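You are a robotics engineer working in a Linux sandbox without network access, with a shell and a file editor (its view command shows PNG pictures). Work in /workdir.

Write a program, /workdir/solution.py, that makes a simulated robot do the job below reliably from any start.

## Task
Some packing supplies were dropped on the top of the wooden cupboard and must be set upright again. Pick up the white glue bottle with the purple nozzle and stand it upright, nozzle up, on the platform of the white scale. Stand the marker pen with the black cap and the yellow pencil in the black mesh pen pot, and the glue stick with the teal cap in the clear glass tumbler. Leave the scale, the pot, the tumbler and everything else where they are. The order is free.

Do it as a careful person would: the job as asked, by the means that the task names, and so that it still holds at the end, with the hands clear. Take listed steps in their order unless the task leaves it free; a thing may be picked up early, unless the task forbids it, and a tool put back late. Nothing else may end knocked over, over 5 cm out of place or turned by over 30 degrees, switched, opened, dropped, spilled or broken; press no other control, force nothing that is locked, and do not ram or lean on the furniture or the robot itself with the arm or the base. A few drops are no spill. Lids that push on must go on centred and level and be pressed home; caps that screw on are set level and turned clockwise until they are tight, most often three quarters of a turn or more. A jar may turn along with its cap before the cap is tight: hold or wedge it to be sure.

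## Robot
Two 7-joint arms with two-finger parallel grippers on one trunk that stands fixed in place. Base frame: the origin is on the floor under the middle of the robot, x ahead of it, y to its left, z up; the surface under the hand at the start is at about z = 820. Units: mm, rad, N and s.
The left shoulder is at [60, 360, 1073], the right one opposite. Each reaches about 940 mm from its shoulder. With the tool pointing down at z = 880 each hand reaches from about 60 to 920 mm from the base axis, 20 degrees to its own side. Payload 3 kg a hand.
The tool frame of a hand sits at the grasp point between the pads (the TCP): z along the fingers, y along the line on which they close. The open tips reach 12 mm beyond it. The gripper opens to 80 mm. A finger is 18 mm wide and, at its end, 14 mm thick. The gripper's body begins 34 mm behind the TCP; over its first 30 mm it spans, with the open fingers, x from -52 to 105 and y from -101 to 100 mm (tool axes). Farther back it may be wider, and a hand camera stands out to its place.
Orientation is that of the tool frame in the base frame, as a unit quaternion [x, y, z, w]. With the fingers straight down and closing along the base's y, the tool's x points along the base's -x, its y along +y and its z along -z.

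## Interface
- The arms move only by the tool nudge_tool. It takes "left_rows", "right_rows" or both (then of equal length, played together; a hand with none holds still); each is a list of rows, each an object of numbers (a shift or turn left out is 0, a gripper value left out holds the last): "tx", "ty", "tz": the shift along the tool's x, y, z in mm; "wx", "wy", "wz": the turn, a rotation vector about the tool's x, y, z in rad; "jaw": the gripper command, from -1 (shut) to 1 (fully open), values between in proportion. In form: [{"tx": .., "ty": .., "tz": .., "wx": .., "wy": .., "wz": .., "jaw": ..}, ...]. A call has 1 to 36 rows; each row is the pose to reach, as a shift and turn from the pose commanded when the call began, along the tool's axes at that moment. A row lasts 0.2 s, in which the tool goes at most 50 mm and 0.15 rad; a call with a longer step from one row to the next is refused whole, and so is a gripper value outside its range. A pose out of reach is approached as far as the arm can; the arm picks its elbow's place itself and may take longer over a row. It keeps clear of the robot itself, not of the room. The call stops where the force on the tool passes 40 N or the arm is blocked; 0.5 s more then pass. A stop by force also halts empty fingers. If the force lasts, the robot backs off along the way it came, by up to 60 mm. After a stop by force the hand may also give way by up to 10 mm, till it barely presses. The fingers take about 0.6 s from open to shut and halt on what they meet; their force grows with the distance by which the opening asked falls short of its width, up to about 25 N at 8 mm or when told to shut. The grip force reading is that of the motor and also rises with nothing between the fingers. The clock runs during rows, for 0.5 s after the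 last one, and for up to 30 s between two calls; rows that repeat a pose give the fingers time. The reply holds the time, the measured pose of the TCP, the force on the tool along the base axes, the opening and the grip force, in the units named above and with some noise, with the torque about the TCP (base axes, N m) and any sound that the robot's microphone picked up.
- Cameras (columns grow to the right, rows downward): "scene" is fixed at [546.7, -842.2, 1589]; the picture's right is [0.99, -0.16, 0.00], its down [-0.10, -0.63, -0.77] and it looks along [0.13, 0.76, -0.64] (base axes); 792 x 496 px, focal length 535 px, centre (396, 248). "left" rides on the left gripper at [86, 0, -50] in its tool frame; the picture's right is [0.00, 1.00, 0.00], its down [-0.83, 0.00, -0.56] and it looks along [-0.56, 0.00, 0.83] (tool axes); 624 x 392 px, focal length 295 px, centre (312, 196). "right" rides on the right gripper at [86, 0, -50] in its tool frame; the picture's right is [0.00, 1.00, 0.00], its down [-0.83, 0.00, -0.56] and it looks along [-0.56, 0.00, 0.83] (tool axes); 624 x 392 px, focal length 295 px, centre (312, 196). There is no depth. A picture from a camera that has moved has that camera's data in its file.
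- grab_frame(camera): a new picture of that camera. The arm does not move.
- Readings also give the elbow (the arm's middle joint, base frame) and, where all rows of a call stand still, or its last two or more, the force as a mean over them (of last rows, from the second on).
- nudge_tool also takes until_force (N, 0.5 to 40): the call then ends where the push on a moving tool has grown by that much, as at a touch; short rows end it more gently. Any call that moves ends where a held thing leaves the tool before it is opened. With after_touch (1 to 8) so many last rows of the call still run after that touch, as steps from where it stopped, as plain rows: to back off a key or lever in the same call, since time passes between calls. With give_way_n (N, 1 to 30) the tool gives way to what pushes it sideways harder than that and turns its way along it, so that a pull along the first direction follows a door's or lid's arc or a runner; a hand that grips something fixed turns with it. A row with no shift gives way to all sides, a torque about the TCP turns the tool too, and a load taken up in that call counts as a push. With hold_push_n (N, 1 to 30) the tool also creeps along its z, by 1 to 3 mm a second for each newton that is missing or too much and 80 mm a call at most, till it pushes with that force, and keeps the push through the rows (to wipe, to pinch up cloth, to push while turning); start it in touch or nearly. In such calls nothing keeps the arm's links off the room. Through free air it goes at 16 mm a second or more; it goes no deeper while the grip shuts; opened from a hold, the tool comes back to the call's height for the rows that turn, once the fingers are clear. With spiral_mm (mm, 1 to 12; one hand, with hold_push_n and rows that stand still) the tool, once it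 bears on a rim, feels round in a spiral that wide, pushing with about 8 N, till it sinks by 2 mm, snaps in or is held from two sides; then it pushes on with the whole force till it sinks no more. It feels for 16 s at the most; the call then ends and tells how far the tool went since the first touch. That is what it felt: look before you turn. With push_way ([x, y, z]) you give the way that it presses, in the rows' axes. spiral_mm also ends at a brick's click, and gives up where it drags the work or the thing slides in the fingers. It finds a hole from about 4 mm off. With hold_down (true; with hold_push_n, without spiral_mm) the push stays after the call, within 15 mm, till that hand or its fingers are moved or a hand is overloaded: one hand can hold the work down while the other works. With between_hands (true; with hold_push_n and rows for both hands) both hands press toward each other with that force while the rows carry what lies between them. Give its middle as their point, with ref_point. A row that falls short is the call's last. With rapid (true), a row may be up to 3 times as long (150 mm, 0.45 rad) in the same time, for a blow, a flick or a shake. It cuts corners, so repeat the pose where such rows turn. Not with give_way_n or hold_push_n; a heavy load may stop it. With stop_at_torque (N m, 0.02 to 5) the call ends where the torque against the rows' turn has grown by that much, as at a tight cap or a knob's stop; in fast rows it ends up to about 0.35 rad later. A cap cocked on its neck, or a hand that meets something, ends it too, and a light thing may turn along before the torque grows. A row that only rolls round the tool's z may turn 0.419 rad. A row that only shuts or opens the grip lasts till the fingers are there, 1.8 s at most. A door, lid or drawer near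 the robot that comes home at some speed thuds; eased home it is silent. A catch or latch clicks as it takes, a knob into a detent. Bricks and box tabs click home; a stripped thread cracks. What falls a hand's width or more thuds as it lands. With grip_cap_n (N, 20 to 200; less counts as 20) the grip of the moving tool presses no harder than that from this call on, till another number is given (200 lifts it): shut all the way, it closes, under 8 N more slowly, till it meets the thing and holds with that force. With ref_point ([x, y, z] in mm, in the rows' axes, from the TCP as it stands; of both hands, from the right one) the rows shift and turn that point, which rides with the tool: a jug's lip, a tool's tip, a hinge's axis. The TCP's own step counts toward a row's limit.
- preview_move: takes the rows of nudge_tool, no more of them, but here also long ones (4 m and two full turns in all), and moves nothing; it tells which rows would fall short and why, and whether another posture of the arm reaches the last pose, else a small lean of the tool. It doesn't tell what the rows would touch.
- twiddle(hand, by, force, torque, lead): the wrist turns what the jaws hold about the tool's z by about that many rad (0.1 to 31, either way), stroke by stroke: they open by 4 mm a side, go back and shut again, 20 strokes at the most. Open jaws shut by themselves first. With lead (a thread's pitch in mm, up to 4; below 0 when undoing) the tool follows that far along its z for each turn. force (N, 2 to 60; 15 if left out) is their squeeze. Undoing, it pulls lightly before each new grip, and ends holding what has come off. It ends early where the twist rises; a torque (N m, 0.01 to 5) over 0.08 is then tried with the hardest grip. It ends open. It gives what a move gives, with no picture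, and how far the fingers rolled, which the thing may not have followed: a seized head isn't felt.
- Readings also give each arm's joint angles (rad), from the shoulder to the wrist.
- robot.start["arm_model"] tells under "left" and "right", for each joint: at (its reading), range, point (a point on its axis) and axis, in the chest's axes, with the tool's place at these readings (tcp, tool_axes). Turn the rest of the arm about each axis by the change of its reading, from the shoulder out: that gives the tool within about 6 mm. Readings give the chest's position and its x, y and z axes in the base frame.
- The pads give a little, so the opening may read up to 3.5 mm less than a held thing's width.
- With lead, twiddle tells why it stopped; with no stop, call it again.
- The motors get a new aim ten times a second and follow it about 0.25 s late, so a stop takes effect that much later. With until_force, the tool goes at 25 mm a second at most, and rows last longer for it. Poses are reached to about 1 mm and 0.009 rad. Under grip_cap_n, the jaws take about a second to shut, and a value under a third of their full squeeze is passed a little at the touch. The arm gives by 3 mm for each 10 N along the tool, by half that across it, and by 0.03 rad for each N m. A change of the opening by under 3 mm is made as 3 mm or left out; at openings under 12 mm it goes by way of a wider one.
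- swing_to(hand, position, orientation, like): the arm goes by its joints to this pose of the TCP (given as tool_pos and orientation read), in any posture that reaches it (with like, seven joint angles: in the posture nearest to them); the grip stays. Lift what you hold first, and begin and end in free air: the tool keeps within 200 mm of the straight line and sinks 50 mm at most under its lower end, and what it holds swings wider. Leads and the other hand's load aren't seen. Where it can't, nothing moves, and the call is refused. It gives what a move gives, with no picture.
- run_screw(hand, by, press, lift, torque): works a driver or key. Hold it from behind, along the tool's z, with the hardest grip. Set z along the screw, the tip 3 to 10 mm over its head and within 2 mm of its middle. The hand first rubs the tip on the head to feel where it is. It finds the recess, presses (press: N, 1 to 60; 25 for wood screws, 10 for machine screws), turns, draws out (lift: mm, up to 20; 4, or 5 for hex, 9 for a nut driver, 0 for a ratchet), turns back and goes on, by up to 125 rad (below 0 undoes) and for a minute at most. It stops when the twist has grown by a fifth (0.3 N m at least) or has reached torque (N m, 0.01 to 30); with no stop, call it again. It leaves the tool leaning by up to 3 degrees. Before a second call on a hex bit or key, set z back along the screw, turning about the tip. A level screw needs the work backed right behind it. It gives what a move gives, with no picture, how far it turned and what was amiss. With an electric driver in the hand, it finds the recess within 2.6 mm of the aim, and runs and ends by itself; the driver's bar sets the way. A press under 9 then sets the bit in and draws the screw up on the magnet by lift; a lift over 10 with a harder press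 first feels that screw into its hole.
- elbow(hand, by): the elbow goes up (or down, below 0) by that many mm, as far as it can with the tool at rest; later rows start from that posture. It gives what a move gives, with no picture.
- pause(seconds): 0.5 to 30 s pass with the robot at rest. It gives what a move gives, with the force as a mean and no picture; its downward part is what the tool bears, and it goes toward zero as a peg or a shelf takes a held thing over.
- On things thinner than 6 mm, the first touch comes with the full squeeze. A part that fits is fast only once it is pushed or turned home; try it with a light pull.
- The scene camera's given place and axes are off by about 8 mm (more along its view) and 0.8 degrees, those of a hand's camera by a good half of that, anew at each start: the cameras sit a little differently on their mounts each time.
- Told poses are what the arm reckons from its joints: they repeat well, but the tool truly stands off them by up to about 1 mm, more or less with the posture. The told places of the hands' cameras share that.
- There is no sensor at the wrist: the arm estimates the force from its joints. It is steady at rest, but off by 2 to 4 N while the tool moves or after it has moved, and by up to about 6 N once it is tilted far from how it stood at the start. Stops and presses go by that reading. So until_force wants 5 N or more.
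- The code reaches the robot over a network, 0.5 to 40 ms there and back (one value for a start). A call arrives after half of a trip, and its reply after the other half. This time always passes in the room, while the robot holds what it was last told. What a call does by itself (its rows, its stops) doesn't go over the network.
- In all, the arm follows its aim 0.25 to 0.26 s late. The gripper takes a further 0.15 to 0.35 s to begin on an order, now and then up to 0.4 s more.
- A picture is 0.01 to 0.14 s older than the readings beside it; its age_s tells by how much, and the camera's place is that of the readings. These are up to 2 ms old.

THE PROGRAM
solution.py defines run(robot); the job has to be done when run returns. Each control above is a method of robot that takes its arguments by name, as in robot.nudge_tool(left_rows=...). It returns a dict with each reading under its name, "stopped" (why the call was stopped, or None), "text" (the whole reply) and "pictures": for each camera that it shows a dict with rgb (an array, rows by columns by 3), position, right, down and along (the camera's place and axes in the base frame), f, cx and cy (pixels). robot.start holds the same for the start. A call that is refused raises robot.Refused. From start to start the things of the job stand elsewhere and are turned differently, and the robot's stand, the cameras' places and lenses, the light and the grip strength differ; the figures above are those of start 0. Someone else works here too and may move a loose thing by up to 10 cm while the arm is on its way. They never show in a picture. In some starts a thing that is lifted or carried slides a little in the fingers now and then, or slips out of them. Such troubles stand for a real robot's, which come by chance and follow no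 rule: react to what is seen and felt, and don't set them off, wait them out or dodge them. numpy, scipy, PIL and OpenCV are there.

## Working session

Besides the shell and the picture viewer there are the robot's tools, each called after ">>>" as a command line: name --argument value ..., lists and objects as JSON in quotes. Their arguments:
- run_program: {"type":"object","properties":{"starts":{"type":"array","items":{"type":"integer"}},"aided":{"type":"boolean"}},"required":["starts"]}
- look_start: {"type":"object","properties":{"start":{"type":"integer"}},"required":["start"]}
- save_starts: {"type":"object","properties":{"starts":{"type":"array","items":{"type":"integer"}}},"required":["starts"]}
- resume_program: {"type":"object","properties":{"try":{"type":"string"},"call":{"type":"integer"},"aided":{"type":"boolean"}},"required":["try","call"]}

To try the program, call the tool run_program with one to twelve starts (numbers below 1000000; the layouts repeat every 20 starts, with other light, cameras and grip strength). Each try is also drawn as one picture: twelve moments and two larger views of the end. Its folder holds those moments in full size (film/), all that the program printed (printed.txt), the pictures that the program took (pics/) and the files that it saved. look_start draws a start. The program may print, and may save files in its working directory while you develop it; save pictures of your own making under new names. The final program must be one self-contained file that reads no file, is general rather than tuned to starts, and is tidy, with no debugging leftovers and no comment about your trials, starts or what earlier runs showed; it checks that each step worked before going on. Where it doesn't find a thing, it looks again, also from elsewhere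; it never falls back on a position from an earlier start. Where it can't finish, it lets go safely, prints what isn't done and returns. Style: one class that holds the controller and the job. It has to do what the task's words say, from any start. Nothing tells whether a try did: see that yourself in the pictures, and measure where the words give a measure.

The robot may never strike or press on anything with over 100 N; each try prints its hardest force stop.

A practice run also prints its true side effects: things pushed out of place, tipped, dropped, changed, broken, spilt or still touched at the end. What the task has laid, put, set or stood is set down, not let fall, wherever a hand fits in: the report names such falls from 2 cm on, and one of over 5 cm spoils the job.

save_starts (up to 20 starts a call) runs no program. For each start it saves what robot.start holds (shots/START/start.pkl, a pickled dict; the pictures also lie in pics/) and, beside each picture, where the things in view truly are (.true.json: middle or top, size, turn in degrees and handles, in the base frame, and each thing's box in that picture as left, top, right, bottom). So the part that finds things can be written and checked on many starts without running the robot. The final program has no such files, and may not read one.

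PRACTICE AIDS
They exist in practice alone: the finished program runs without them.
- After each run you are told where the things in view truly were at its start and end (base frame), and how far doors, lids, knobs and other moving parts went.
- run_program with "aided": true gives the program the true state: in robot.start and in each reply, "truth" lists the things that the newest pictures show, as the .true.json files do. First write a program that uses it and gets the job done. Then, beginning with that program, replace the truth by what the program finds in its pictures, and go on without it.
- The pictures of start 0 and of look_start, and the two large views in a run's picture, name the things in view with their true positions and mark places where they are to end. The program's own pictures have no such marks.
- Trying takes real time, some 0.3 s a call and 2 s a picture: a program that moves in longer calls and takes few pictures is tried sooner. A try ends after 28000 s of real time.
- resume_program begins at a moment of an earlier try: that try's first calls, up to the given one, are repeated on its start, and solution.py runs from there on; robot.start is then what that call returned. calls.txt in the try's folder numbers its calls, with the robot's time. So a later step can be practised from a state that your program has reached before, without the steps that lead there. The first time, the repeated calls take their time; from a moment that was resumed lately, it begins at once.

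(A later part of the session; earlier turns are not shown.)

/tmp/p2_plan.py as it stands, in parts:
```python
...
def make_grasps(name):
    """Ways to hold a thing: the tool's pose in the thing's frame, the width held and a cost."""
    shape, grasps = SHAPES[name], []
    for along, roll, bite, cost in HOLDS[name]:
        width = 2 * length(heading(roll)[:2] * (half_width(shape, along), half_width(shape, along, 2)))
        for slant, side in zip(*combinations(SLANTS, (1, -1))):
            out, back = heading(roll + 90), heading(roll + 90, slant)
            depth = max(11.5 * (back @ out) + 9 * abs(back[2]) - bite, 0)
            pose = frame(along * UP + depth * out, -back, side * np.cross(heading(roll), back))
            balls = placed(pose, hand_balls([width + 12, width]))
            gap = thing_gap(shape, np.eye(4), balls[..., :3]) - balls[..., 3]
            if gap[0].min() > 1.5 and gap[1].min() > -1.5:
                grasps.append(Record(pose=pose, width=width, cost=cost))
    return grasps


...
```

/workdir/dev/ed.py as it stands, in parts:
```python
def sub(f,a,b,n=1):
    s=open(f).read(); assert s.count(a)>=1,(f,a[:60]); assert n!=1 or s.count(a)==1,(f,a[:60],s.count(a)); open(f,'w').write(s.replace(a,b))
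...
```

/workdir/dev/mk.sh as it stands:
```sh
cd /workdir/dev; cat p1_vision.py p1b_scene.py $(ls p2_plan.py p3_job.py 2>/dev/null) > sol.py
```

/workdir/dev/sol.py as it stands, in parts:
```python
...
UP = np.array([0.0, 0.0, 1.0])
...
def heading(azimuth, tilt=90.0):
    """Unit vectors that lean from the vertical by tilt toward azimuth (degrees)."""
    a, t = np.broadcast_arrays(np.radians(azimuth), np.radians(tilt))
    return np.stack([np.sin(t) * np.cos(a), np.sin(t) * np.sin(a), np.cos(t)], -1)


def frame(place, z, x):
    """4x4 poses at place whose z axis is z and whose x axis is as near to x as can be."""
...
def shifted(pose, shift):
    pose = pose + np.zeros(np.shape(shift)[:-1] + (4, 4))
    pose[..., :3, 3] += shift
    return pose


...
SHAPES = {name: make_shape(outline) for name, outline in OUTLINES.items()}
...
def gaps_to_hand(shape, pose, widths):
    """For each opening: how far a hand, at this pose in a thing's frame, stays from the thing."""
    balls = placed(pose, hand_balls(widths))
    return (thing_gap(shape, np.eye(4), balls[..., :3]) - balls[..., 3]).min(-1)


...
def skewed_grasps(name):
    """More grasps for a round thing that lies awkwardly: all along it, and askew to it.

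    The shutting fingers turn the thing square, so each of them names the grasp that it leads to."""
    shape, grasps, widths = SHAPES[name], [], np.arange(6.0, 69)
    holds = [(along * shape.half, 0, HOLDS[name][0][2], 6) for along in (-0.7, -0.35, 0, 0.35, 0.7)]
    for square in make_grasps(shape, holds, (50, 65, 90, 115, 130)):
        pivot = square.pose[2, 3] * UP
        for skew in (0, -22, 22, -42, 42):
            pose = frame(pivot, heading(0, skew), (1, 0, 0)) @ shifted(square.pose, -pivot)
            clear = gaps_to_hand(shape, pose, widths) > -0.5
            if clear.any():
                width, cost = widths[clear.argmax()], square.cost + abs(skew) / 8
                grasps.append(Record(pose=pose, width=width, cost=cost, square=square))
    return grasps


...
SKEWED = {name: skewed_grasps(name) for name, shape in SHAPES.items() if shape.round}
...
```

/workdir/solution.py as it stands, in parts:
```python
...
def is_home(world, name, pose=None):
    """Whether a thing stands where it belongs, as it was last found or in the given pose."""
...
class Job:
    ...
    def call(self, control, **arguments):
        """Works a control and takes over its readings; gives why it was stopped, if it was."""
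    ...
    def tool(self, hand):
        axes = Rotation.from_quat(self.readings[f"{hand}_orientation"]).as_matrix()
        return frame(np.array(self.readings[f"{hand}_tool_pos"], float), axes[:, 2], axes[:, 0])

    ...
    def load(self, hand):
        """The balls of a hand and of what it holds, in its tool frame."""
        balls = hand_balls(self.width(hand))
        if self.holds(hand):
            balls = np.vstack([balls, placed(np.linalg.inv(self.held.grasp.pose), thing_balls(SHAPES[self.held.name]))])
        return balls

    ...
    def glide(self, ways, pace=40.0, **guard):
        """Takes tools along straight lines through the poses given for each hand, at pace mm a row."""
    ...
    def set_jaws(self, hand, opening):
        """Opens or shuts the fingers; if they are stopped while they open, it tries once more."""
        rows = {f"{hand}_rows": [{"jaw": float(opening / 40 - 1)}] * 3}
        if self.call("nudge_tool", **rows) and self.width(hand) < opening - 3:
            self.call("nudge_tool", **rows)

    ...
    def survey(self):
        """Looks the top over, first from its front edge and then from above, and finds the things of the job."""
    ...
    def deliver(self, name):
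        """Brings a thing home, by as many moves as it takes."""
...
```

```bash
cd /workdir/dev; cat ed.py; cat > e_skew.py <<'EOF'
from ed import *
sub('p2_plan.py','''    shape, grasps, widths = SHAPES[name], [], np.arange(6.0, 69)
''','''    shape, grasps = SHAPES[name], []
''')
sub('p2_plan.py','''        pivot = square.pose[2, 3] * UP
        for skew in (0, -22, 22, -42, 42):
            pose = frame(pivot, heading(0, skew), (1, 0, 0)) @ shifted(square.pose, -pivot)
            clear = gaps_to_hand(shape, pose, widths) > -0.5
            if clear.any():
                width, cost = widths[clear.argmax()], square.cost + abs(skew) / 8
                grasps.append(Record(pose=pose, width=width, cost=cost, square=square))
''','''        pivot, pad = square.pose[2, 3] * UP, 18 / abs(square.pose[1, 2])
        for skew in (0, -22, 22, -42, 42):
            pose = frame(pivot, heading(0, skew), (1, 0, 0)) @ shifted(square.pose, -pivot)
            width = (square.width + pad * abs(pose[2, 1])) / abs(pose[0, 1])
            grasps.append(Record(pose=pose, width=width, cost=square.cost + abs(skew) / 8, square=square))
''')
EOF
python e_skew.py; sh mk.sh; python - <<'EOF'
import sol as M, numpy as np
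np.set_printoptions(precision=1,suppress=True,linewidth=200)
for n,G in M.SKEWED.items():
    print(n,len(G),np.array([g.width for g in G[:50:1]])[[0,1,3,10,11,13,20,21,23]])
    print('   gaps at width, +14', np.array([M.gaps_to_hand(M.SHAPES[n],g.pose,[g.width,g.width+14]) for g in G]).min(0))
EOF
```

```text
def sub(f,a,b,n=1):
    s=open(f).read(); assert s.count(a)>=1,(f,a[:60]); assert n!=1 or s.count(a)==1,(f,a[:60],s.count(a)); open(f,'w').write(s.replace(a,b))
def between(f,a,b,new):
    s=open(f).read(); i=s.index(a); j=s.index(b,i+1) if b else len(s); open(f,'w').write(s[:i]+new+s[j:])
glue stick 220 [24.4 35.8 54.  24.4 34.3 50.7 24.4 33.6 49. ]
   gaps at width, +14 [-1.5  3.7]
marker 190 [17.2 26.6 41.  17.2 25.8 39.4 17.2 26.6 41. ]
   gaps at width, +14 [-1.3  3.6]
pencil 225 [ 7.6 17.7 31.4  7.6 16.2 28.1  7.6 15.5 26.4]
   gaps at width, +14 [0.4 1.6]
```

```bash
cd /workdir/dev; export OMP_NUM_THREADS=1; (timeout 560 python fake.py L0 L1 L2 L3 L4 L5 L6 L7 L8 L9 > o1.txt 2>&1 &  timeout 560 python fake.py L10 L11 L12 L13 L14 L15 L16 L17 L18 L19 > o2.txt 2>&1; wait); cut -c1-260 o1.txt o2.txt
```

```text
L0 ok 52s  stick:l6s |  stick:r2H | bottle:r31H | marker:l4s | marker:r3H | pencil:r3H
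L1 ok 49s  stick:l2s |  stick:r3H | bottle:r7H | marker:l3H | pencil:r4H
L2 ok 86s  stick:l3s |  stick:r2H | bottle:r14s | bottle:l3H | marker:l3s | marker:r4H | pencil:r3H
L3 ok 60s  stick:l2s |  stick:r4H | bottle:r7s | bottle:l4H | marker:l3s | marker:r3H | pencil:r3H
L4 ok 63s  stick:l1s |  stick:r2H | bottle:r6s | bottle:l4H | marker:l3s | marker:r4H | pencil:r3H
L5 ok 61s  stick:l4s |  stick:r4H | bottle:r12H | marker:l2s | marker:r4H | pencil:r3H
L6 ok 58s  stick:l2s |  stick:r4H | bottle:r10H | marker:l5s | marker:r4H | pencil:r3H
L7 ok 51s  stick:l9s |  stick:r4H | bottle:r6s | bottle:l3H | marker:l3H | pencil:r3H
L8 ok 69s  stick:l3H | bottle:r19s | bottle:l4H | marker:l2s | marker:r4H | pencil:r3H
L10 ok 60s bottle:r6H |  stick:l2s |  stick:r2H | marker:l2s | marker:l3H | pencil:l3H
L11 ok 52s bottle:r3s | bottle:l3H |  stick:l4H | marker:l2s | marker:r5H | pencil:r3H
L12 ok 67s bottle:r5H |  stick:l2s |  stick:r2H | marker:l2s | marker:r4H | pencil:r3H
L13 ok 70s  stick:l1s |  stick:r2H | bottle:r11H | marker:r13H | pencil:r3H
L14 ok 55s  stick:l8s |  stick:r2H | bottle:r6s | bottle:r3H | marker:l4H | pencil:r3H
L15 ok 56s  stick:l2s |  stick:r2H | bottle:r6s | bottle:r3H | marker:l2s | marker:r4H | pencil:r4H
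L16 ok 91s aim l [965. 288. 870.] |  stick:l11sc-10 |  stick:r2H | bottle:r11s | bottle:r5H | marker:l2s | marker:r4H | pencil:r3H
L17 ok 42s  stick:l5s |  stick:r4H | bottle:r4H | marker:l4H | pencil:r4H
L18 ok 49s  stick:l2s |  stick:r3H | bottle:r3H | marker:l2s | marker:r4H | pencil:r3H
```

```bash
cd /workdir/dev; export OMP_NUM_THREADS=1; (timeout 560 python fake.py L9 > o1.txt 2>&1 &  timeout 560 python fake.py L19 > o2.txt 2>&1; wait); cut -c1-260 o1.txt o2.txt; ls ../runs | tail -30; cat ../runs/028_start294/calls.txt | sed -n 40,75p | cut -c1-150; cat stub_home.py
```

```text
L9 ok 47s  stick:l8s |  stick:r4H | bottle:r4s | bottle:l4H | marker:l4H | pencil:r3H
L19 ok 58s  stick:l1s |  stick:r3H | bottle:r6s | bottle:l4H | marker:l2s | marker:r5H | pencil:r3H
024_start275
024_start276
024_start277
024_start278
025_start266
026_start280
026_start281
026_start282
026_start283
026_start284
026_start285
026_start286
026_start287
026_start288
026_start289
026_start290
026_start291
027_start283
028_start292
028_start293
028_start294
028_start295
028_start296
028_start297
028_start298
028_start299
028_start300
028_start302
028_start303
028_start306
40 50.7 s grab_frame
41 81.8 s nudge_tool
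42 84.5 s swing_to
43 88.3 s swing_to
44 89.3 s pause
45 89.3 s grab_frame
46 91.5 s nudge_tool
47 95.0 s nudge_tool
48 96.0 s pause
49 96.0 s grab_frame
50 97.9 s nudge_tool
51 99.4 s nudge_tool
52 100.9 s nudge_tool
53 106.9 s nudge_tool
54 108.4 s swing_to
55 111.2 s swing_to
56 113.2 s swing_to
57 114.2 s pause
58 114.2 s grab_frame
59 116.0 s swing_to
60 118.9 s swing_to
61 119.9 s pause
62 119.9 s grab_frame
63 123.6 s swing_to
64 125.5 s swing_to
65 126.5 s pause
66 126.5 s grab_frame
67 132.1 s swing_to
68 136.7 s swing_to
69 137.7 s pause
70 137.7 s grab_frame
71 140.8 s swing_to
72 144.3 s swing_to
73 145.3 s pause
74 145.3 s grab_frame
75 147.0 s swing_to
import sys; sys.path.insert(0,'/workdir/dev')
import numpy as np, debug, sol as M
def body(J):
    rng=np.random.default_rng(int(abs(J.readings['right_tool_pos'][1])*10)); put=J.put; done=set()
    def put2(home,pose):
        name=J.held.name; h=M.HOMES[name]
        if home and h not in done and (name!='marker' or rng.random()<.5):
            done.add(h); W=J.world; group=[h]+[o for o in M.HOMES if M.HOMES[o]==h and M.is_home(W,o)]; old=dict(W.poses)
            rest=M.altered(W,poses={k:v for k,v in W.poses.items() if k not in group}); tries=0
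            for _ in range(300):
                s=M.heading(rng.uniform(0,360))*rng.uniform(20,100); pts=M.solid(h,M.shifted(old[h],s+(0,0,6)))
                if M.clearance(rest,np.c_[pts,np.zeros(len(pts))][None],True)[0]<6 or pts[:,0].min()<W.x[0]+10: continue
                for k in group: W.poses[k]=M.shifted(old[k],s)
                tries+=1
                if M.Job.plan_put(J,True,M.shifted(pose,s))[0]: break
                if tries>8: s=np.zeros(3); break
            else: s=np.zeros(3)
            for k in group: W.poses[k]=M.shifted(old[k],s); J.last_seen[k]=W.poses[k][:3,3]
            pose=M.shifted(pose,s); J.log(f'FAKE shift of {group} by {s}')
        return put(home,pose)
    J.put=put2; M.Job.run(J)
def run(robot): debug.run(robot,body)
```

```bash
cd /workdir; ls runs/027_start283 runs/028_start294 runs/026_start283; head -8 runs/027_start283/log.txt | cut -c1-200; head -5 runs/027_start283/calls.txt; cat runs/028_start294/printed.txt | head; cat runs/028_start296/printed.txt | head; sed -n 60,72p runs/028_start296/calls.txt
```

```text
runs/026_start283:
calls.txt
film
film.png
log.txt
pics
printed.txt
solution.py
views.pkl

runs/027_start283:
calls.txt
film
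film.png
pics
printed.txt
solution.py

runs/028_start294:
calls.txt
film
film.png
pics
printed.txt
solution.py
1 1.6 s nudge_tool
2 2.6 s pause
3 2.6 s grab_frame
4 2.7 s grab_frame
5 4.6 s nudge_tool
Trouble with the glue stick: the glue stick slipped out of the fingers.
Trouble with the glue bottle: the right hand did not get there: stopped in row 4 (right hand): the force on the tool changed by as much as was asked; the commanded pose now lies on the row's line, as far along as the tool got.
Trouble with the pencil: the pencil slipped out of the fingers.
Trouble with the pencil: the pencil does not come to rest.
Not done: the glue stick is not in its place at the tumbler.
Trouble with the glue stick: the glue stick slipped out of the fingers.
Trouble with the marker: the marker slipped out of the fingers.
Trouble with the marker: the marker slipped out of the fingers.
Trouble with the marker: the marker slipped out of the fingers.
Not done: the glue stick is not in its place at the tumbler.
60 105.5 s nudge_tool
61 108.8 s nudge_tool
62 109.8 s pause
63 109.8 s grab_frame
64 111.7 s nudge_tool
65 113.5 s nudge_tool
66 115.0 s nudge_tool
67 121.2 s nudge_tool
68 123.3 s swing_to
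69 124.6 s swing_to
70 126.5 s swing_to
71 128.7 s swing_to
72 131.8 s swing_tohead: cannot open 'runs/027_start283/log.txt' for reading: No such file or directory
```

>>> save_starts --starts '[294,296,283]'

```text
shots/294: start.pkl, pics/000_scene.true.json, pics/000_right.true.json, pics/000_left.true.json
shots/296: start.pkl, pics/000_scene.true.json, pics/000_right.true.json, pics/000_left.true.json
shots/283: start.pkl, pics/000_scene.true.json, pics/000_right.true.json, pics/000_left.true.json
```

```bash
cd /workdir/dev; cat > stub_resume.py <<'EOF'
import sys; sys.path.insert(0,'/workdir/dev')
import os, pickle, numpy as np, debug, sol as M
class Proxy:
    def __init__(s,r,start): s.r=r; s.start=start; s.Refused=r.Refused
    def __getattr__(s,n): return getattr(s.r,n)
def run(robot):
    k=os.getcwd().split('start')[-1].split('_')[0]
    st=pickle.load(open(f'/workdir/shots/{k}/start.pkl','rb'))
    def body(J):
        J.readings.update(robot.start)
        for h in M.HANDS:
            J.glide({h:M.shifted(J.tool(h),max(1150-J.tool(h)[2,3],1)*M.UP)})
            J.set_jaws(h,80)
        for h in ('right','left'):
            J.call('swing_to',hand=h,position=list(map(float,st[h+'_tool_pos'])),orientation=list(map(float,st[h+'_orientation'])),like=list(map(float,st[h+'_joint angles'])))
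        J.survey(); J.deliver('glue stick'); print('home',M.is_home(J.world,'glue stick'))
    debug.run(Proxy(robot,st),body)
EOF
cp stub_resume.py ../solution.py
```

```text
(no output)
```

>>> resume_program --try "028_start294" --call 56 --aided true

```text
start 294: the program ran to its end; ended at 245 s after 79 calls; force stops 0; side effects: none; picture: runs/030_start294/film.png
truly, at the start (base frame, mm): craft glue bottle middle [718.0, -359.0, 841.0], turned 2.0 degrees; kitchen scale pan top [714.0, 250.0, 838.0], turned -90.0 degrees; glue stick middle [966.0, 374.0, 868.0], turned 57.0 degrees; tumbler middle [789.0, -321.0, 866.0], turned -15.0 degrees; pencil middle [717.0, -10.0, 824.0], turned 0.0 degrees; pen pot middle [820.0, -192.0, 869.0], turned 64.0 degrees; marker pen middle [620.0, 507.0, 829.0], turned 142.0 degrees; dispatch card middle [626.0, -140.0, 821.0], turned -85.0 degrees; kitchen scale tare button middle [610.0, 195.0, 839.0], slid to -0.0 (shut 0.0, open 2.0); kitchen scale middle [696.0, 250.0, 829.0], turned -90.0 degrees; dispatch card middle [616.0, 20.0, 821.0], turned -90.0 degrees; lid middle [876.0, -510.0, 1030.0], turned 0.0 degrees; ink pad middle [826.0, -70.0, 828.0], turned -90.0 degrees
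truly, at the end (base frame, mm): craft glue bottle middle [718.0, -359.0, 841.0], turned 2.0 degrees; kitchen scale pan top [714.0, 250.0, 838.0], turned -90.0 degrees; glue stick middle [910.0, 111.0, 833.0], turned -2.0 degrees; tumbler middle [789.0, -321.0, 866.0], turned -15.0 degrees; pencil middle [717.0, -10.0, 824.0], turned 0.0 degrees; pen pot middle [820.0, -192.0, 869.0], turned 64.0 degrees; marker pen middle [620.0, 507.0, 829.0], turned 142.0 degrees; dispatch card middle [626.0, -140.0, 821.0], turned -85.0 degrees; ink pad middle [826.0, -70.0, 828.0], turned -90.0 degrees; dispatch card middle [616.0, 20.0, 821.0], turned -90.0 degrees; rubber stamp middle [776.0, 50.0, 859.0], turned -90.0 degrees; lid middle [876.0, -510.0, 1030.0], turned 0.0 degrees; ball of twine middle [719.0, -524.0, 855.0], turned 0.0 degrees; water bottle middle [876.0, -510.0, 926.0], turned 0.0 degrees; desk fan vanes middle [801.0, 720.0, 1085.0], turned to 0.0 degrees (shut 0.0, open 180.0); kitchen scale tare button middle [610.0, 195.0, 839.0], slid to -0.0 (shut 0.0, open 2.0)
truly, parts that move: kitchen scale tare button slides from 0 (shut) to 2 (open) mm: -0 at the start, -0 to -0 on the way, -0 at the end; desk fan vanes turns from 0 (shut) to 180 (open) degrees: 0 at the start, 0 to 0 on the way, 0 at the end; desk fan speed dial turns from 0 (shut) to 120 (open) degrees: 0 at the start, 0 to 0 on the way, 0 at the end; top packing cupboard drawer slides from 0 (shut) to 348 (open) mm: 0 at the start, 0 to 0 on the way, 0 at the end
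home False
```

```bash
cd /workdir; cat runs/030_start294/log.txt | cut -c1-200 | tail -30
```

```text
 30  142s room z820.5 [536. 990.] [-598.  896.] (4s)
 46  173s room z820.2 [536. 992.] [-596.  896.] (6s)
 46  173s  find pen pot v17 q0.60 [ 818.5 -191.   820.2] t0 err[-1.5  1. ] tt0 (4.6s)
 46  173s  find tumbler v17 q0.59 [ 787.2 -321.   820.2] t0 err[-1.8  0. ] tt0 (3.4s)
 46  173s  find scale v17 q0.89 [693.5 251.5 820.2] t0 err[-2.5  1.5] tt0 (1.2s)
 46  173s  find glue stick v17 q0.67 [909.8 113.6 832.4] t90 err[-0.2  2.6 -0.6] tt90 (9.4s)
 46  173s  find glue bottle v17 q0.86 [ 716.6 -358.4  841.2] t90 err[-1.4  0.6  0.2] tt90 (13.5s)
 46  173s  find marker v17 q0.81 [617.7 507.9 828.8] t90 err[-2.3  0.9 -0.2] tt0 (7.5s)
 46  173s  find pencil v17 q0.85 [716.2  -8.9 824. ] t90 err[-0.8  1.1  0. ] tt1 (7.5s)
 46  173s PLAN glue stick c4: NONE (3.6s)
 63  222s PLAN glue stick c4: NONE (3.5s)
 79  245s PLAN glue stick c4: NONE (3.6s)
 79  245s PLAN glue stick c-3: NONE (4.2s)
 79  245s PLAN glue stick c-10: NONE (3.3s)
 79  245s PLAN glue stick c-17: NONE (3.4s)
 79  245s PLAN glue stick c4: NONE (3.2s)
 79  245s PLAN glue stick c4: NONE (2.9s)
 79  245s CLEARING for glue stick: NONE (6.1s)
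 79  245s PLAN glue stick c-3: NONE (3.2s)
 79  245s PLAN glue stick c-3: NONE (2.9s)
 79  245s CLEARING for glue stick: NONE (6.2s)
 79  245s PLAN glue stick c-10: NONE (3.2s)
 79  245s PLAN glue stick c-10: NONE (2.9s)
 79  245s CLEARING for glue stick: NONE (6.1s)
 79  245s PLAN glue stick c-17: NONE (3.1s)
 79  245s PLAN glue stick c-17: NONE (2.8s)
 79  245s CLEARING for glue stick: NONE (5.9s)
 79  245s end real 303s cpu 126 rss 287
```

View /workdir/runs/030_start294/film.png

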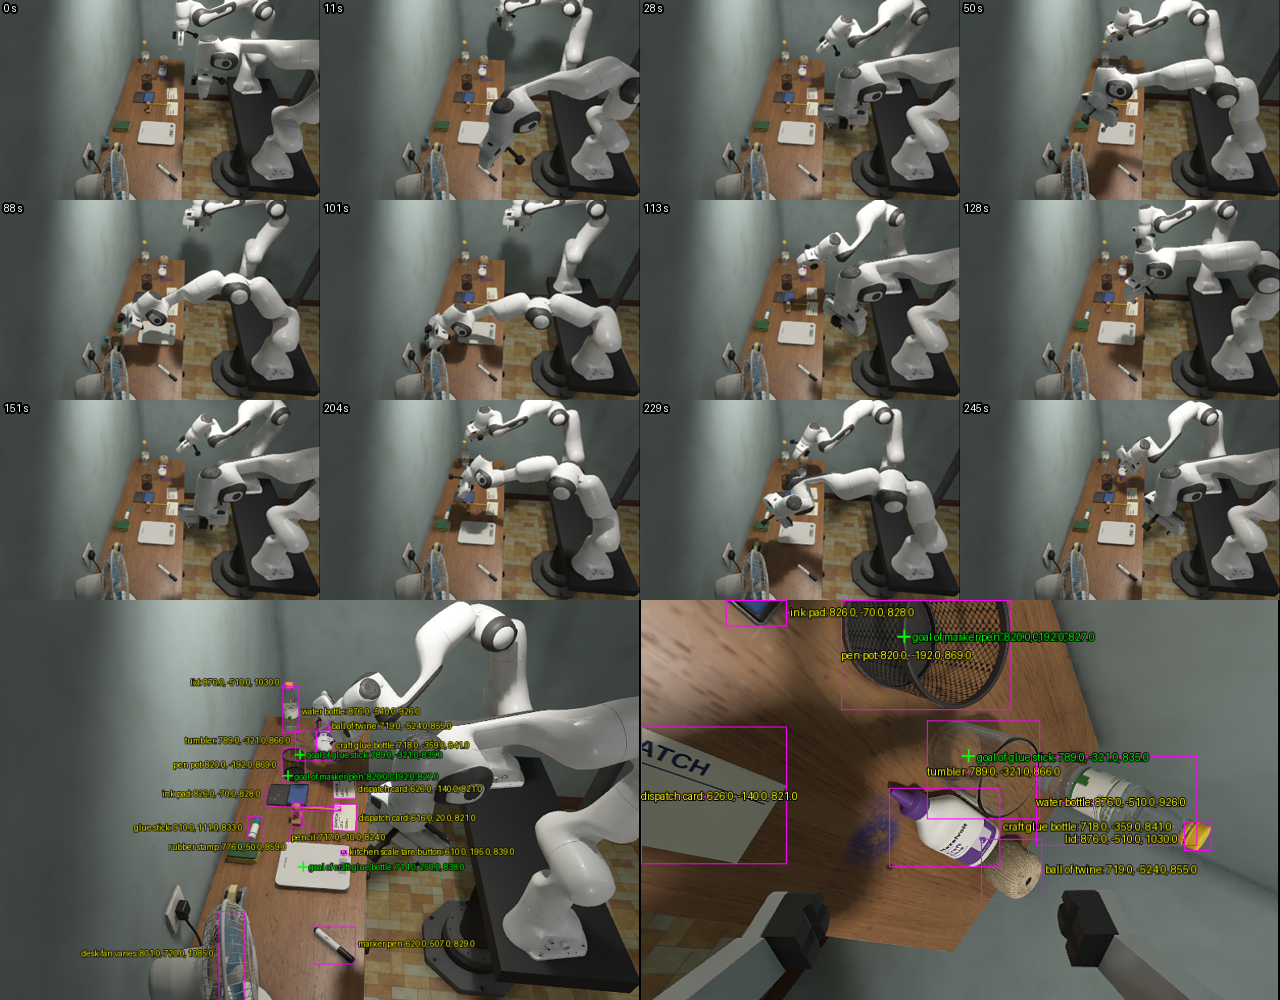

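>>> resume_program --try "028_start296" --call 70 --aided true

```text
start 296: the program ran to its end; ended at 573 s after 241 calls; force stops 0; side effects: none; picture: runs/031_start296/film.png
truly, at the start (base frame, mm): craft glue bottle middle [718.0, -559.0, 841.0], turned 2.0 degrees; kitchen scale pan top [714.0, 50.0, 838.0], turned -90.0 degrees; glue stick middle [965.0, 288.0, 868.0], turned -107.0 degrees; tumbler middle [627.0, -542.0, 866.0], turned 91.0 degrees; pencil middle [717.0, -210.0, 824.0], turned 0.0 degrees; pen pot middle [780.0, -475.0, 869.0], turned 73.0 degrees; marker pen middle [642.0, 348.0, 829.0], turned 65.0 degrees; dispatch card middle [626.0, -340.0, 821.0], turned -85.0 degrees; dispatch card middle [616.0, -180.0, 821.0], turned -90.0 degrees; kitchen scale tare button middle [610.0, -5.0, 839.0], slid to -0.0 (shut 0.0, open 2.0); kitchen scale middle [696.0, 50.0, 829.0], turned -90.0 degrees
truly, at the end (base frame, mm): craft glue bottle middle [718.0, -559.0, 841.0], turned 2.0 degrees; kitchen scale pan top [714.0, 50.0, 838.0], turned -90.0 degrees; glue stick middle [629.0, -542.0, 880.0], turned 22.0 degrees; tumbler middle [627.0, -542.0, 866.0], turned 91.0 degrees; pencil middle [717.0, -210.0, 824.0], turned 0.0 degrees; pen pot middle [780.0, -475.0, 869.0], turned 73.0 degrees; marker pen middle [642.0, 348.0, 829.0], turned 65.0 degrees; dispatch card middle [628.0, -339.0, 821.0], turned -85.0 degrees; ink pad middle [826.0, -270.0, 828.0], turned -90.0 degrees; dispatch card middle [616.0, -180.0, 821.0], turned -90.0 degrees; rubber stamp middle [776.0, -150.0, 859.0], turned -90.0 degrees; desk fan vanes middle [801.0, 520.0, 1085.0], turned to 0.0 degrees (shut 0.0, open 180.0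); lid middle [876.0, -710.0, 1030.0], turned 0.0 degrees; desk fan speed dial middle [773.0, 513.0, 867.0], turned to 0.0 degrees (shut 0.0, open 120.0); desk fan middle [841.0, 531.0, 1019.0], turned -75.0 degrees; ball of twine middle [719.0, -724.0, 855.0], turned 0.0 degrees
truly, parts that move: kitchen scale tare button slides from 0 (shut) to 2 (open) mm: -0 at the start, -0 to -0 on the way, -0 at the end; desk fan vanes turns from 0 (shut) to 180 (open) degrees: 0 at the start, 0 to 0 on the way, 0 at the end; desk fan speed dial turns from 0 (shut) to 120 (open) degrees: 0 at the start, 0 to 0 on the way, 0 at the end; top packing cupboard drawer slides from 0 (shut) to 348 (open) mm: 0 at the start, 0 to 0 on the way, 0 at the end
Trouble with the glue stick: the left hand did not get there: stopped in row 5 (left hand): the force on the tool changed by as much as was asked; the commanded pose now lies on the row's line, as far along as the tool got.
Trouble with the glue stick: the glue stick slipped out of the fingers.
Trouble with the glue stick: the glue stick slipped out of the fingers.
home True
```

```bash
cd /workdir; cat runs/031_start296/log.txt | cut -c1-200 | grep -v "find \|watch" | head -90
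```

```text
 30  156s room z820.3 [538. 994.] [-796.  698.] (7s)
 48  188s room z821.5 [538. 994.] [-796.  696.] (8s)
 48  188s PLAN glue stick c4: NONE (3.5s)
 67  242s PLAN glue stick c4: NONE (4.0s)
 84  265s PLAN glue stick c4: NONE (3.8s)
 84  265s PLAN glue stick c-3: NONE (3.1s)
 84  265s PLAN glue stick c-10: l s-34 phi113 w34/60 g8.8 [t25 cam^ c13.8] @[912.9 139.7 833.7] -> stage l s-34 phi115 w24/50 g6.0 [t25 cam^ c50.2] @[628.  220.  833.7] (3.5s)
 96  294s    stop[nudge_tool] and): the force on the tool changed by as much as was asked; the commanded pose now lies on the row's line, as far along as the tool got F[-0.6, 0.6, -1.7] z842.1
 96  294s BACK OFF RuntimeError: the left hand did not get there: stopped in row 5 (left hand): the force on the tool changed by as much as was asked; the commanded pose
 98  298s PLAN glue stick c4: NONE (3.3s)
 98  298s PLAN glue stick c-3: NONE (3.4s)
 98  298s PLAN glue stick c-10: l s-34 phi113 w34/60 g8.8 [t25 cam^ c17.9] @[913.5 138.7 833.7] -> stage l s-34 phi115 w24/50 g6.0 [t25 cam^ c54.4] @[628.  220.  833.7] (3.7s)
109  320s    TRUE glue stick moved [ 2. 15.  0.] to [914.0, 154.0, 833.0] tilt 91
109  320s    TRUE tape dispenser moved [-8. 23.  0.] to [899.0, 253.0, 856.0] tilt 0
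110  322s    INHAND [17.1 18.9 56.2] w0.0 g35.1 z833.0
110  324s    stop[nudge_tool] and): the held thing left the tool; the commanded pose is now the measured one F[-2.4, 0.1, -1.1] z876.7
110  324s BACK OFF RuntimeError: the glue stick slipped out of the fingers
111  324s    TRUE glue stick moved [  5. -10.   0.] to [928.0, 126.0, 833.0] tilt 90
118  334s PLAN glue stick c4: NONE (3.8s)
118  334s PLAN glue stick c-3: NONE (3.5s)
118  334s PLAN glue stick c-10: NONE (3.7s)
118  334s PLAN glue stick c-17: l s-34 phi127 w36/62 g8.8 [t40 cam^ c15.5] @[928.8 125.2 833.7] -> stage l s-34 phi130 w24/50 g6.0 [t40 cam^ c57.1] @[ 608.  -280.   833.7] (4.1s)
129  365s    TRUE glue stick moved [  3. -13.  -1.] to [931.0, 113.0, 832.0] tilt 90
130  367s    INHAND [20.2 -0.6 26.9] w23.8 g44.3 z966.0
130  373s  take -> True w23.8 F[-2.4, -0.8, -1.9]
130  373s  put stage l s-34 phi130 w24/50 g6.0 [t40 cam^ c8.3] @[ 608.  -280.   833.7] (0.0s)
136  382s  grip v[35, 36] ok=True q0.76 moved[-1.   3.5 -1.1] 1.5deg tilt91 err[-1.   2.6  2. ] tt91 w23.5 (0.1s)
136  382s  put stage l s-31 phi131 w24/50 g0.0 [t41 cam^ c5.7] @[ 608.  -280.   833.7] (0.1s)
139  388s    stop[nudge_tool] hand): the force on the tool changed by as much as was asked; the commanded pose now lies on the row's line, as far along as the tool got F[-3.6, -1.0, -0.2] z843.1
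142  390s  grip v[37, 38] ok=True q0.77 moved[ 0. -0. -1.] 2.0deg tilt92 err[-1.1  1.8  2.1] tt92 w23.5 (0.1s)
142  390s  lower -> True dz4.4
143  390s    TRUE glue stick moved [ 5.  3. -1.] to [614.0, -279.0, 834.0] tilt 90
147  394s PLAN glue stick c4: r s22 phi77 w24/50 g0.0 [t13 camv c2.2] @[ 614.8 -276.2  833.7] -> stage r s22 phi77 w24/50 g0.0 [t77 cam^ c25.4] @[ 688. -380.  870.] (7.8s)
160  422s  drift [65.8 23.9 27. ]
161  422s    INHAND [-17.3   0.7   8. ] w23.5 g45.1 z968.0
161  430s  take -> True w23.5 F[0.5, -1.0, -1.8]
161  430s  put stage r s22 phi77 w24/50 g0.0 [t77 cam^ c5.2] @[ 688. -380.  870.] (0.1s)
162  430s    INHAND [-16.4  -0.1  13.6] w23.2 g44.6 z943.0
166  439s  grip v[43, 44] ok=True q0.75 moved[ 4.2 -2.6  2.4] 6.5deg tilt6 err[ 0.1  1.5 -0.6] tt7 w23.2 (0.4s)
166  439s  put stage r s20 phi71 w24/50 g0.0 [t71 cam^ c3.5] @[ 688. -380.  870.] (0.0s)
168  441s    INHAND [-114.6   27.6  -10.8] w0.0 g32.9 z840.0
168  442s    stop[nudge_tool] hand): the held thing left the tool; the commanded pose is now the measured one F[-0.7, -3.3, -0.4] z944.4
168  442s BACK OFF RuntimeError: the glue stick slipped out of the fingers
169  442s    TRUE glue stick moved [-33.  11.  -7.] to [596.0, -350.0, 833.0] tilt 90
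177  455s PLAN glue stick c4: r s22 phi77 w24/50 g0.0 [t13 camv c2.4] @[ 598.  -348.5  833.7] -> stage r s22 phi77 w24/50 g0.0 [t77 cam^ c24.9] @[ 688. -380.  870.] (7.3s)
188  480s  drift [100.   0.  27.]
189  480s    INHAND [-19.1  -0.4   8.5] w23.5 g45.0 z969.0
189  489s  take -> True w23.5 F[-1.3, -2.1, -0.6]
189  489s  put stage r s22 phi77 w24/50 g0.0 [t77 cam^ c5.0] @[ 688. -380.  870.] (0.1s)
194  498s  grip v[49, 50] ok=True q0.70 moved[-0.4  1.3  2.1] 1.7deg tilt1 err[ 0.   0.5 -0.2] tt3 w23.5 (0.7s)
194  498s  put stage r s20 phi79 w24/50 g0.0 [t79 cam^ c5.4] @[ 688. -380.  870.] (0.1s)
197  506s    stop[nudge_tool]  hand): the force on the tool changed by as much as was asked; the commanded pose now lies on the row's line, as far along as the tool got F[-1.1, -4.5, 2.1] z889.0
200  507s  grip v[51, 52] ok=True q0.65 moved[-0.3  0.1  0.1] 0.1deg tilt0 err[0.5 0.5 0.3] tt2 w23.5 (0.1s)
200  507s  lower -> True dz-0.8
205  512s PLAN glue stick c4: r s40 phi30 w24/50 g3.0 [t30 cam^ c3.0] @[ 687.8 -377.   870. ] -> HOME r s40 phi30 w24/33 g3.0 [t30 cam^ c13.8] @[ 628.  -541.   881.5] (3.0s)
218  536s    INHAND [-15.1   0.2  37.8] w23.8 g44.8 z1005.0
218  542s  take -> True w23.8 F[-2.2, -2.3, -0.4]
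218  542s  put HOME r s40 phi30 w24/33 g3.0 [t30 cam^ c10.6] @[ 628.  -541.   881.5] (0.2s)
223  547s  grip v[57, 58] ok=True q0.58 moved[ 0.4  0.8 -2. ] 0.2deg tilt0 err[ 0.6  1.9 -0.5] tt1 w23.8 (0.4s)
223  547s  put HOME r s42 phi30 w24/33 g0.0 [t30 cam^ c9.1] @[ 628.  -541.   881.5] (0.1s)
226  557s    stop[nudge_tool]  hand): the force on the tool changed by as much as was asked; the commanded pose now lies on the row's line, as far along as the tool got F[-0.5, -1.5, 1.9] z921.5
229  558s  grip v[59, 60] ok=True q0.70 moved[-0.7 -0.9  2.7] 0.8deg tilt1 err[0.2 1.6 1.3] tt1 w23.8 (0.5s)
229  558s  lower -> True dz-1.9
234  564s REVIEW ['pen pot']
241  573s end real 929s cpu 161 rss 283
```

View /workdir/runs/031_start296/film.png

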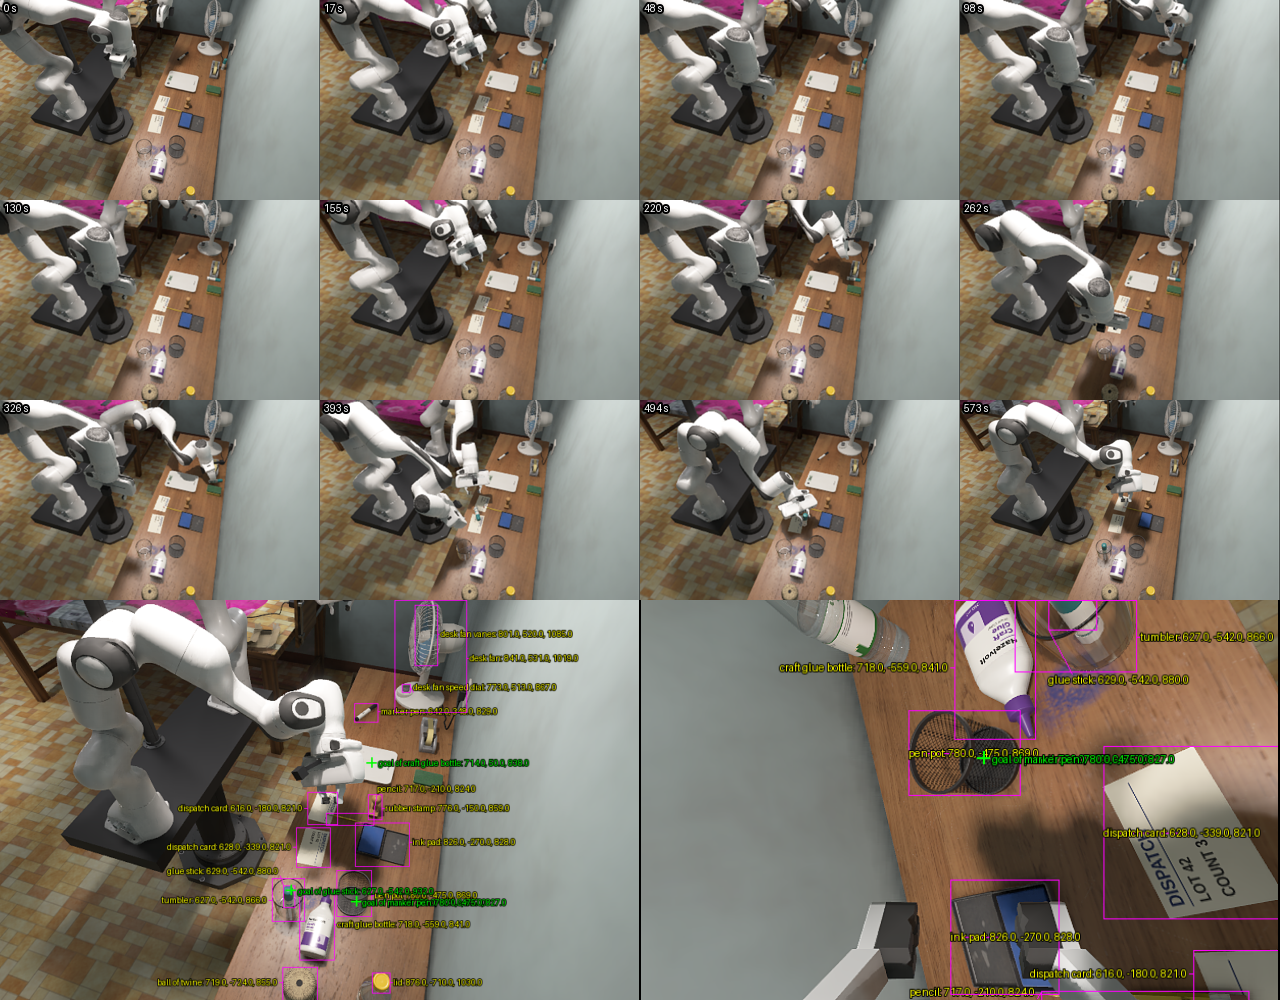

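```bash
cd /workdir/dev; sh mk.sh; awk 'length>120' sol.py | wc -l; python -m pyflakes sol.py 2>/dev/null | head; cp sol.py bak/sol_032.py; for f in p1_vision p1b_scene p2_plan p3_job; do cp $f.py bak/${f}_032.py; done; cp sol.py ../solution.py
```

```text
0
```

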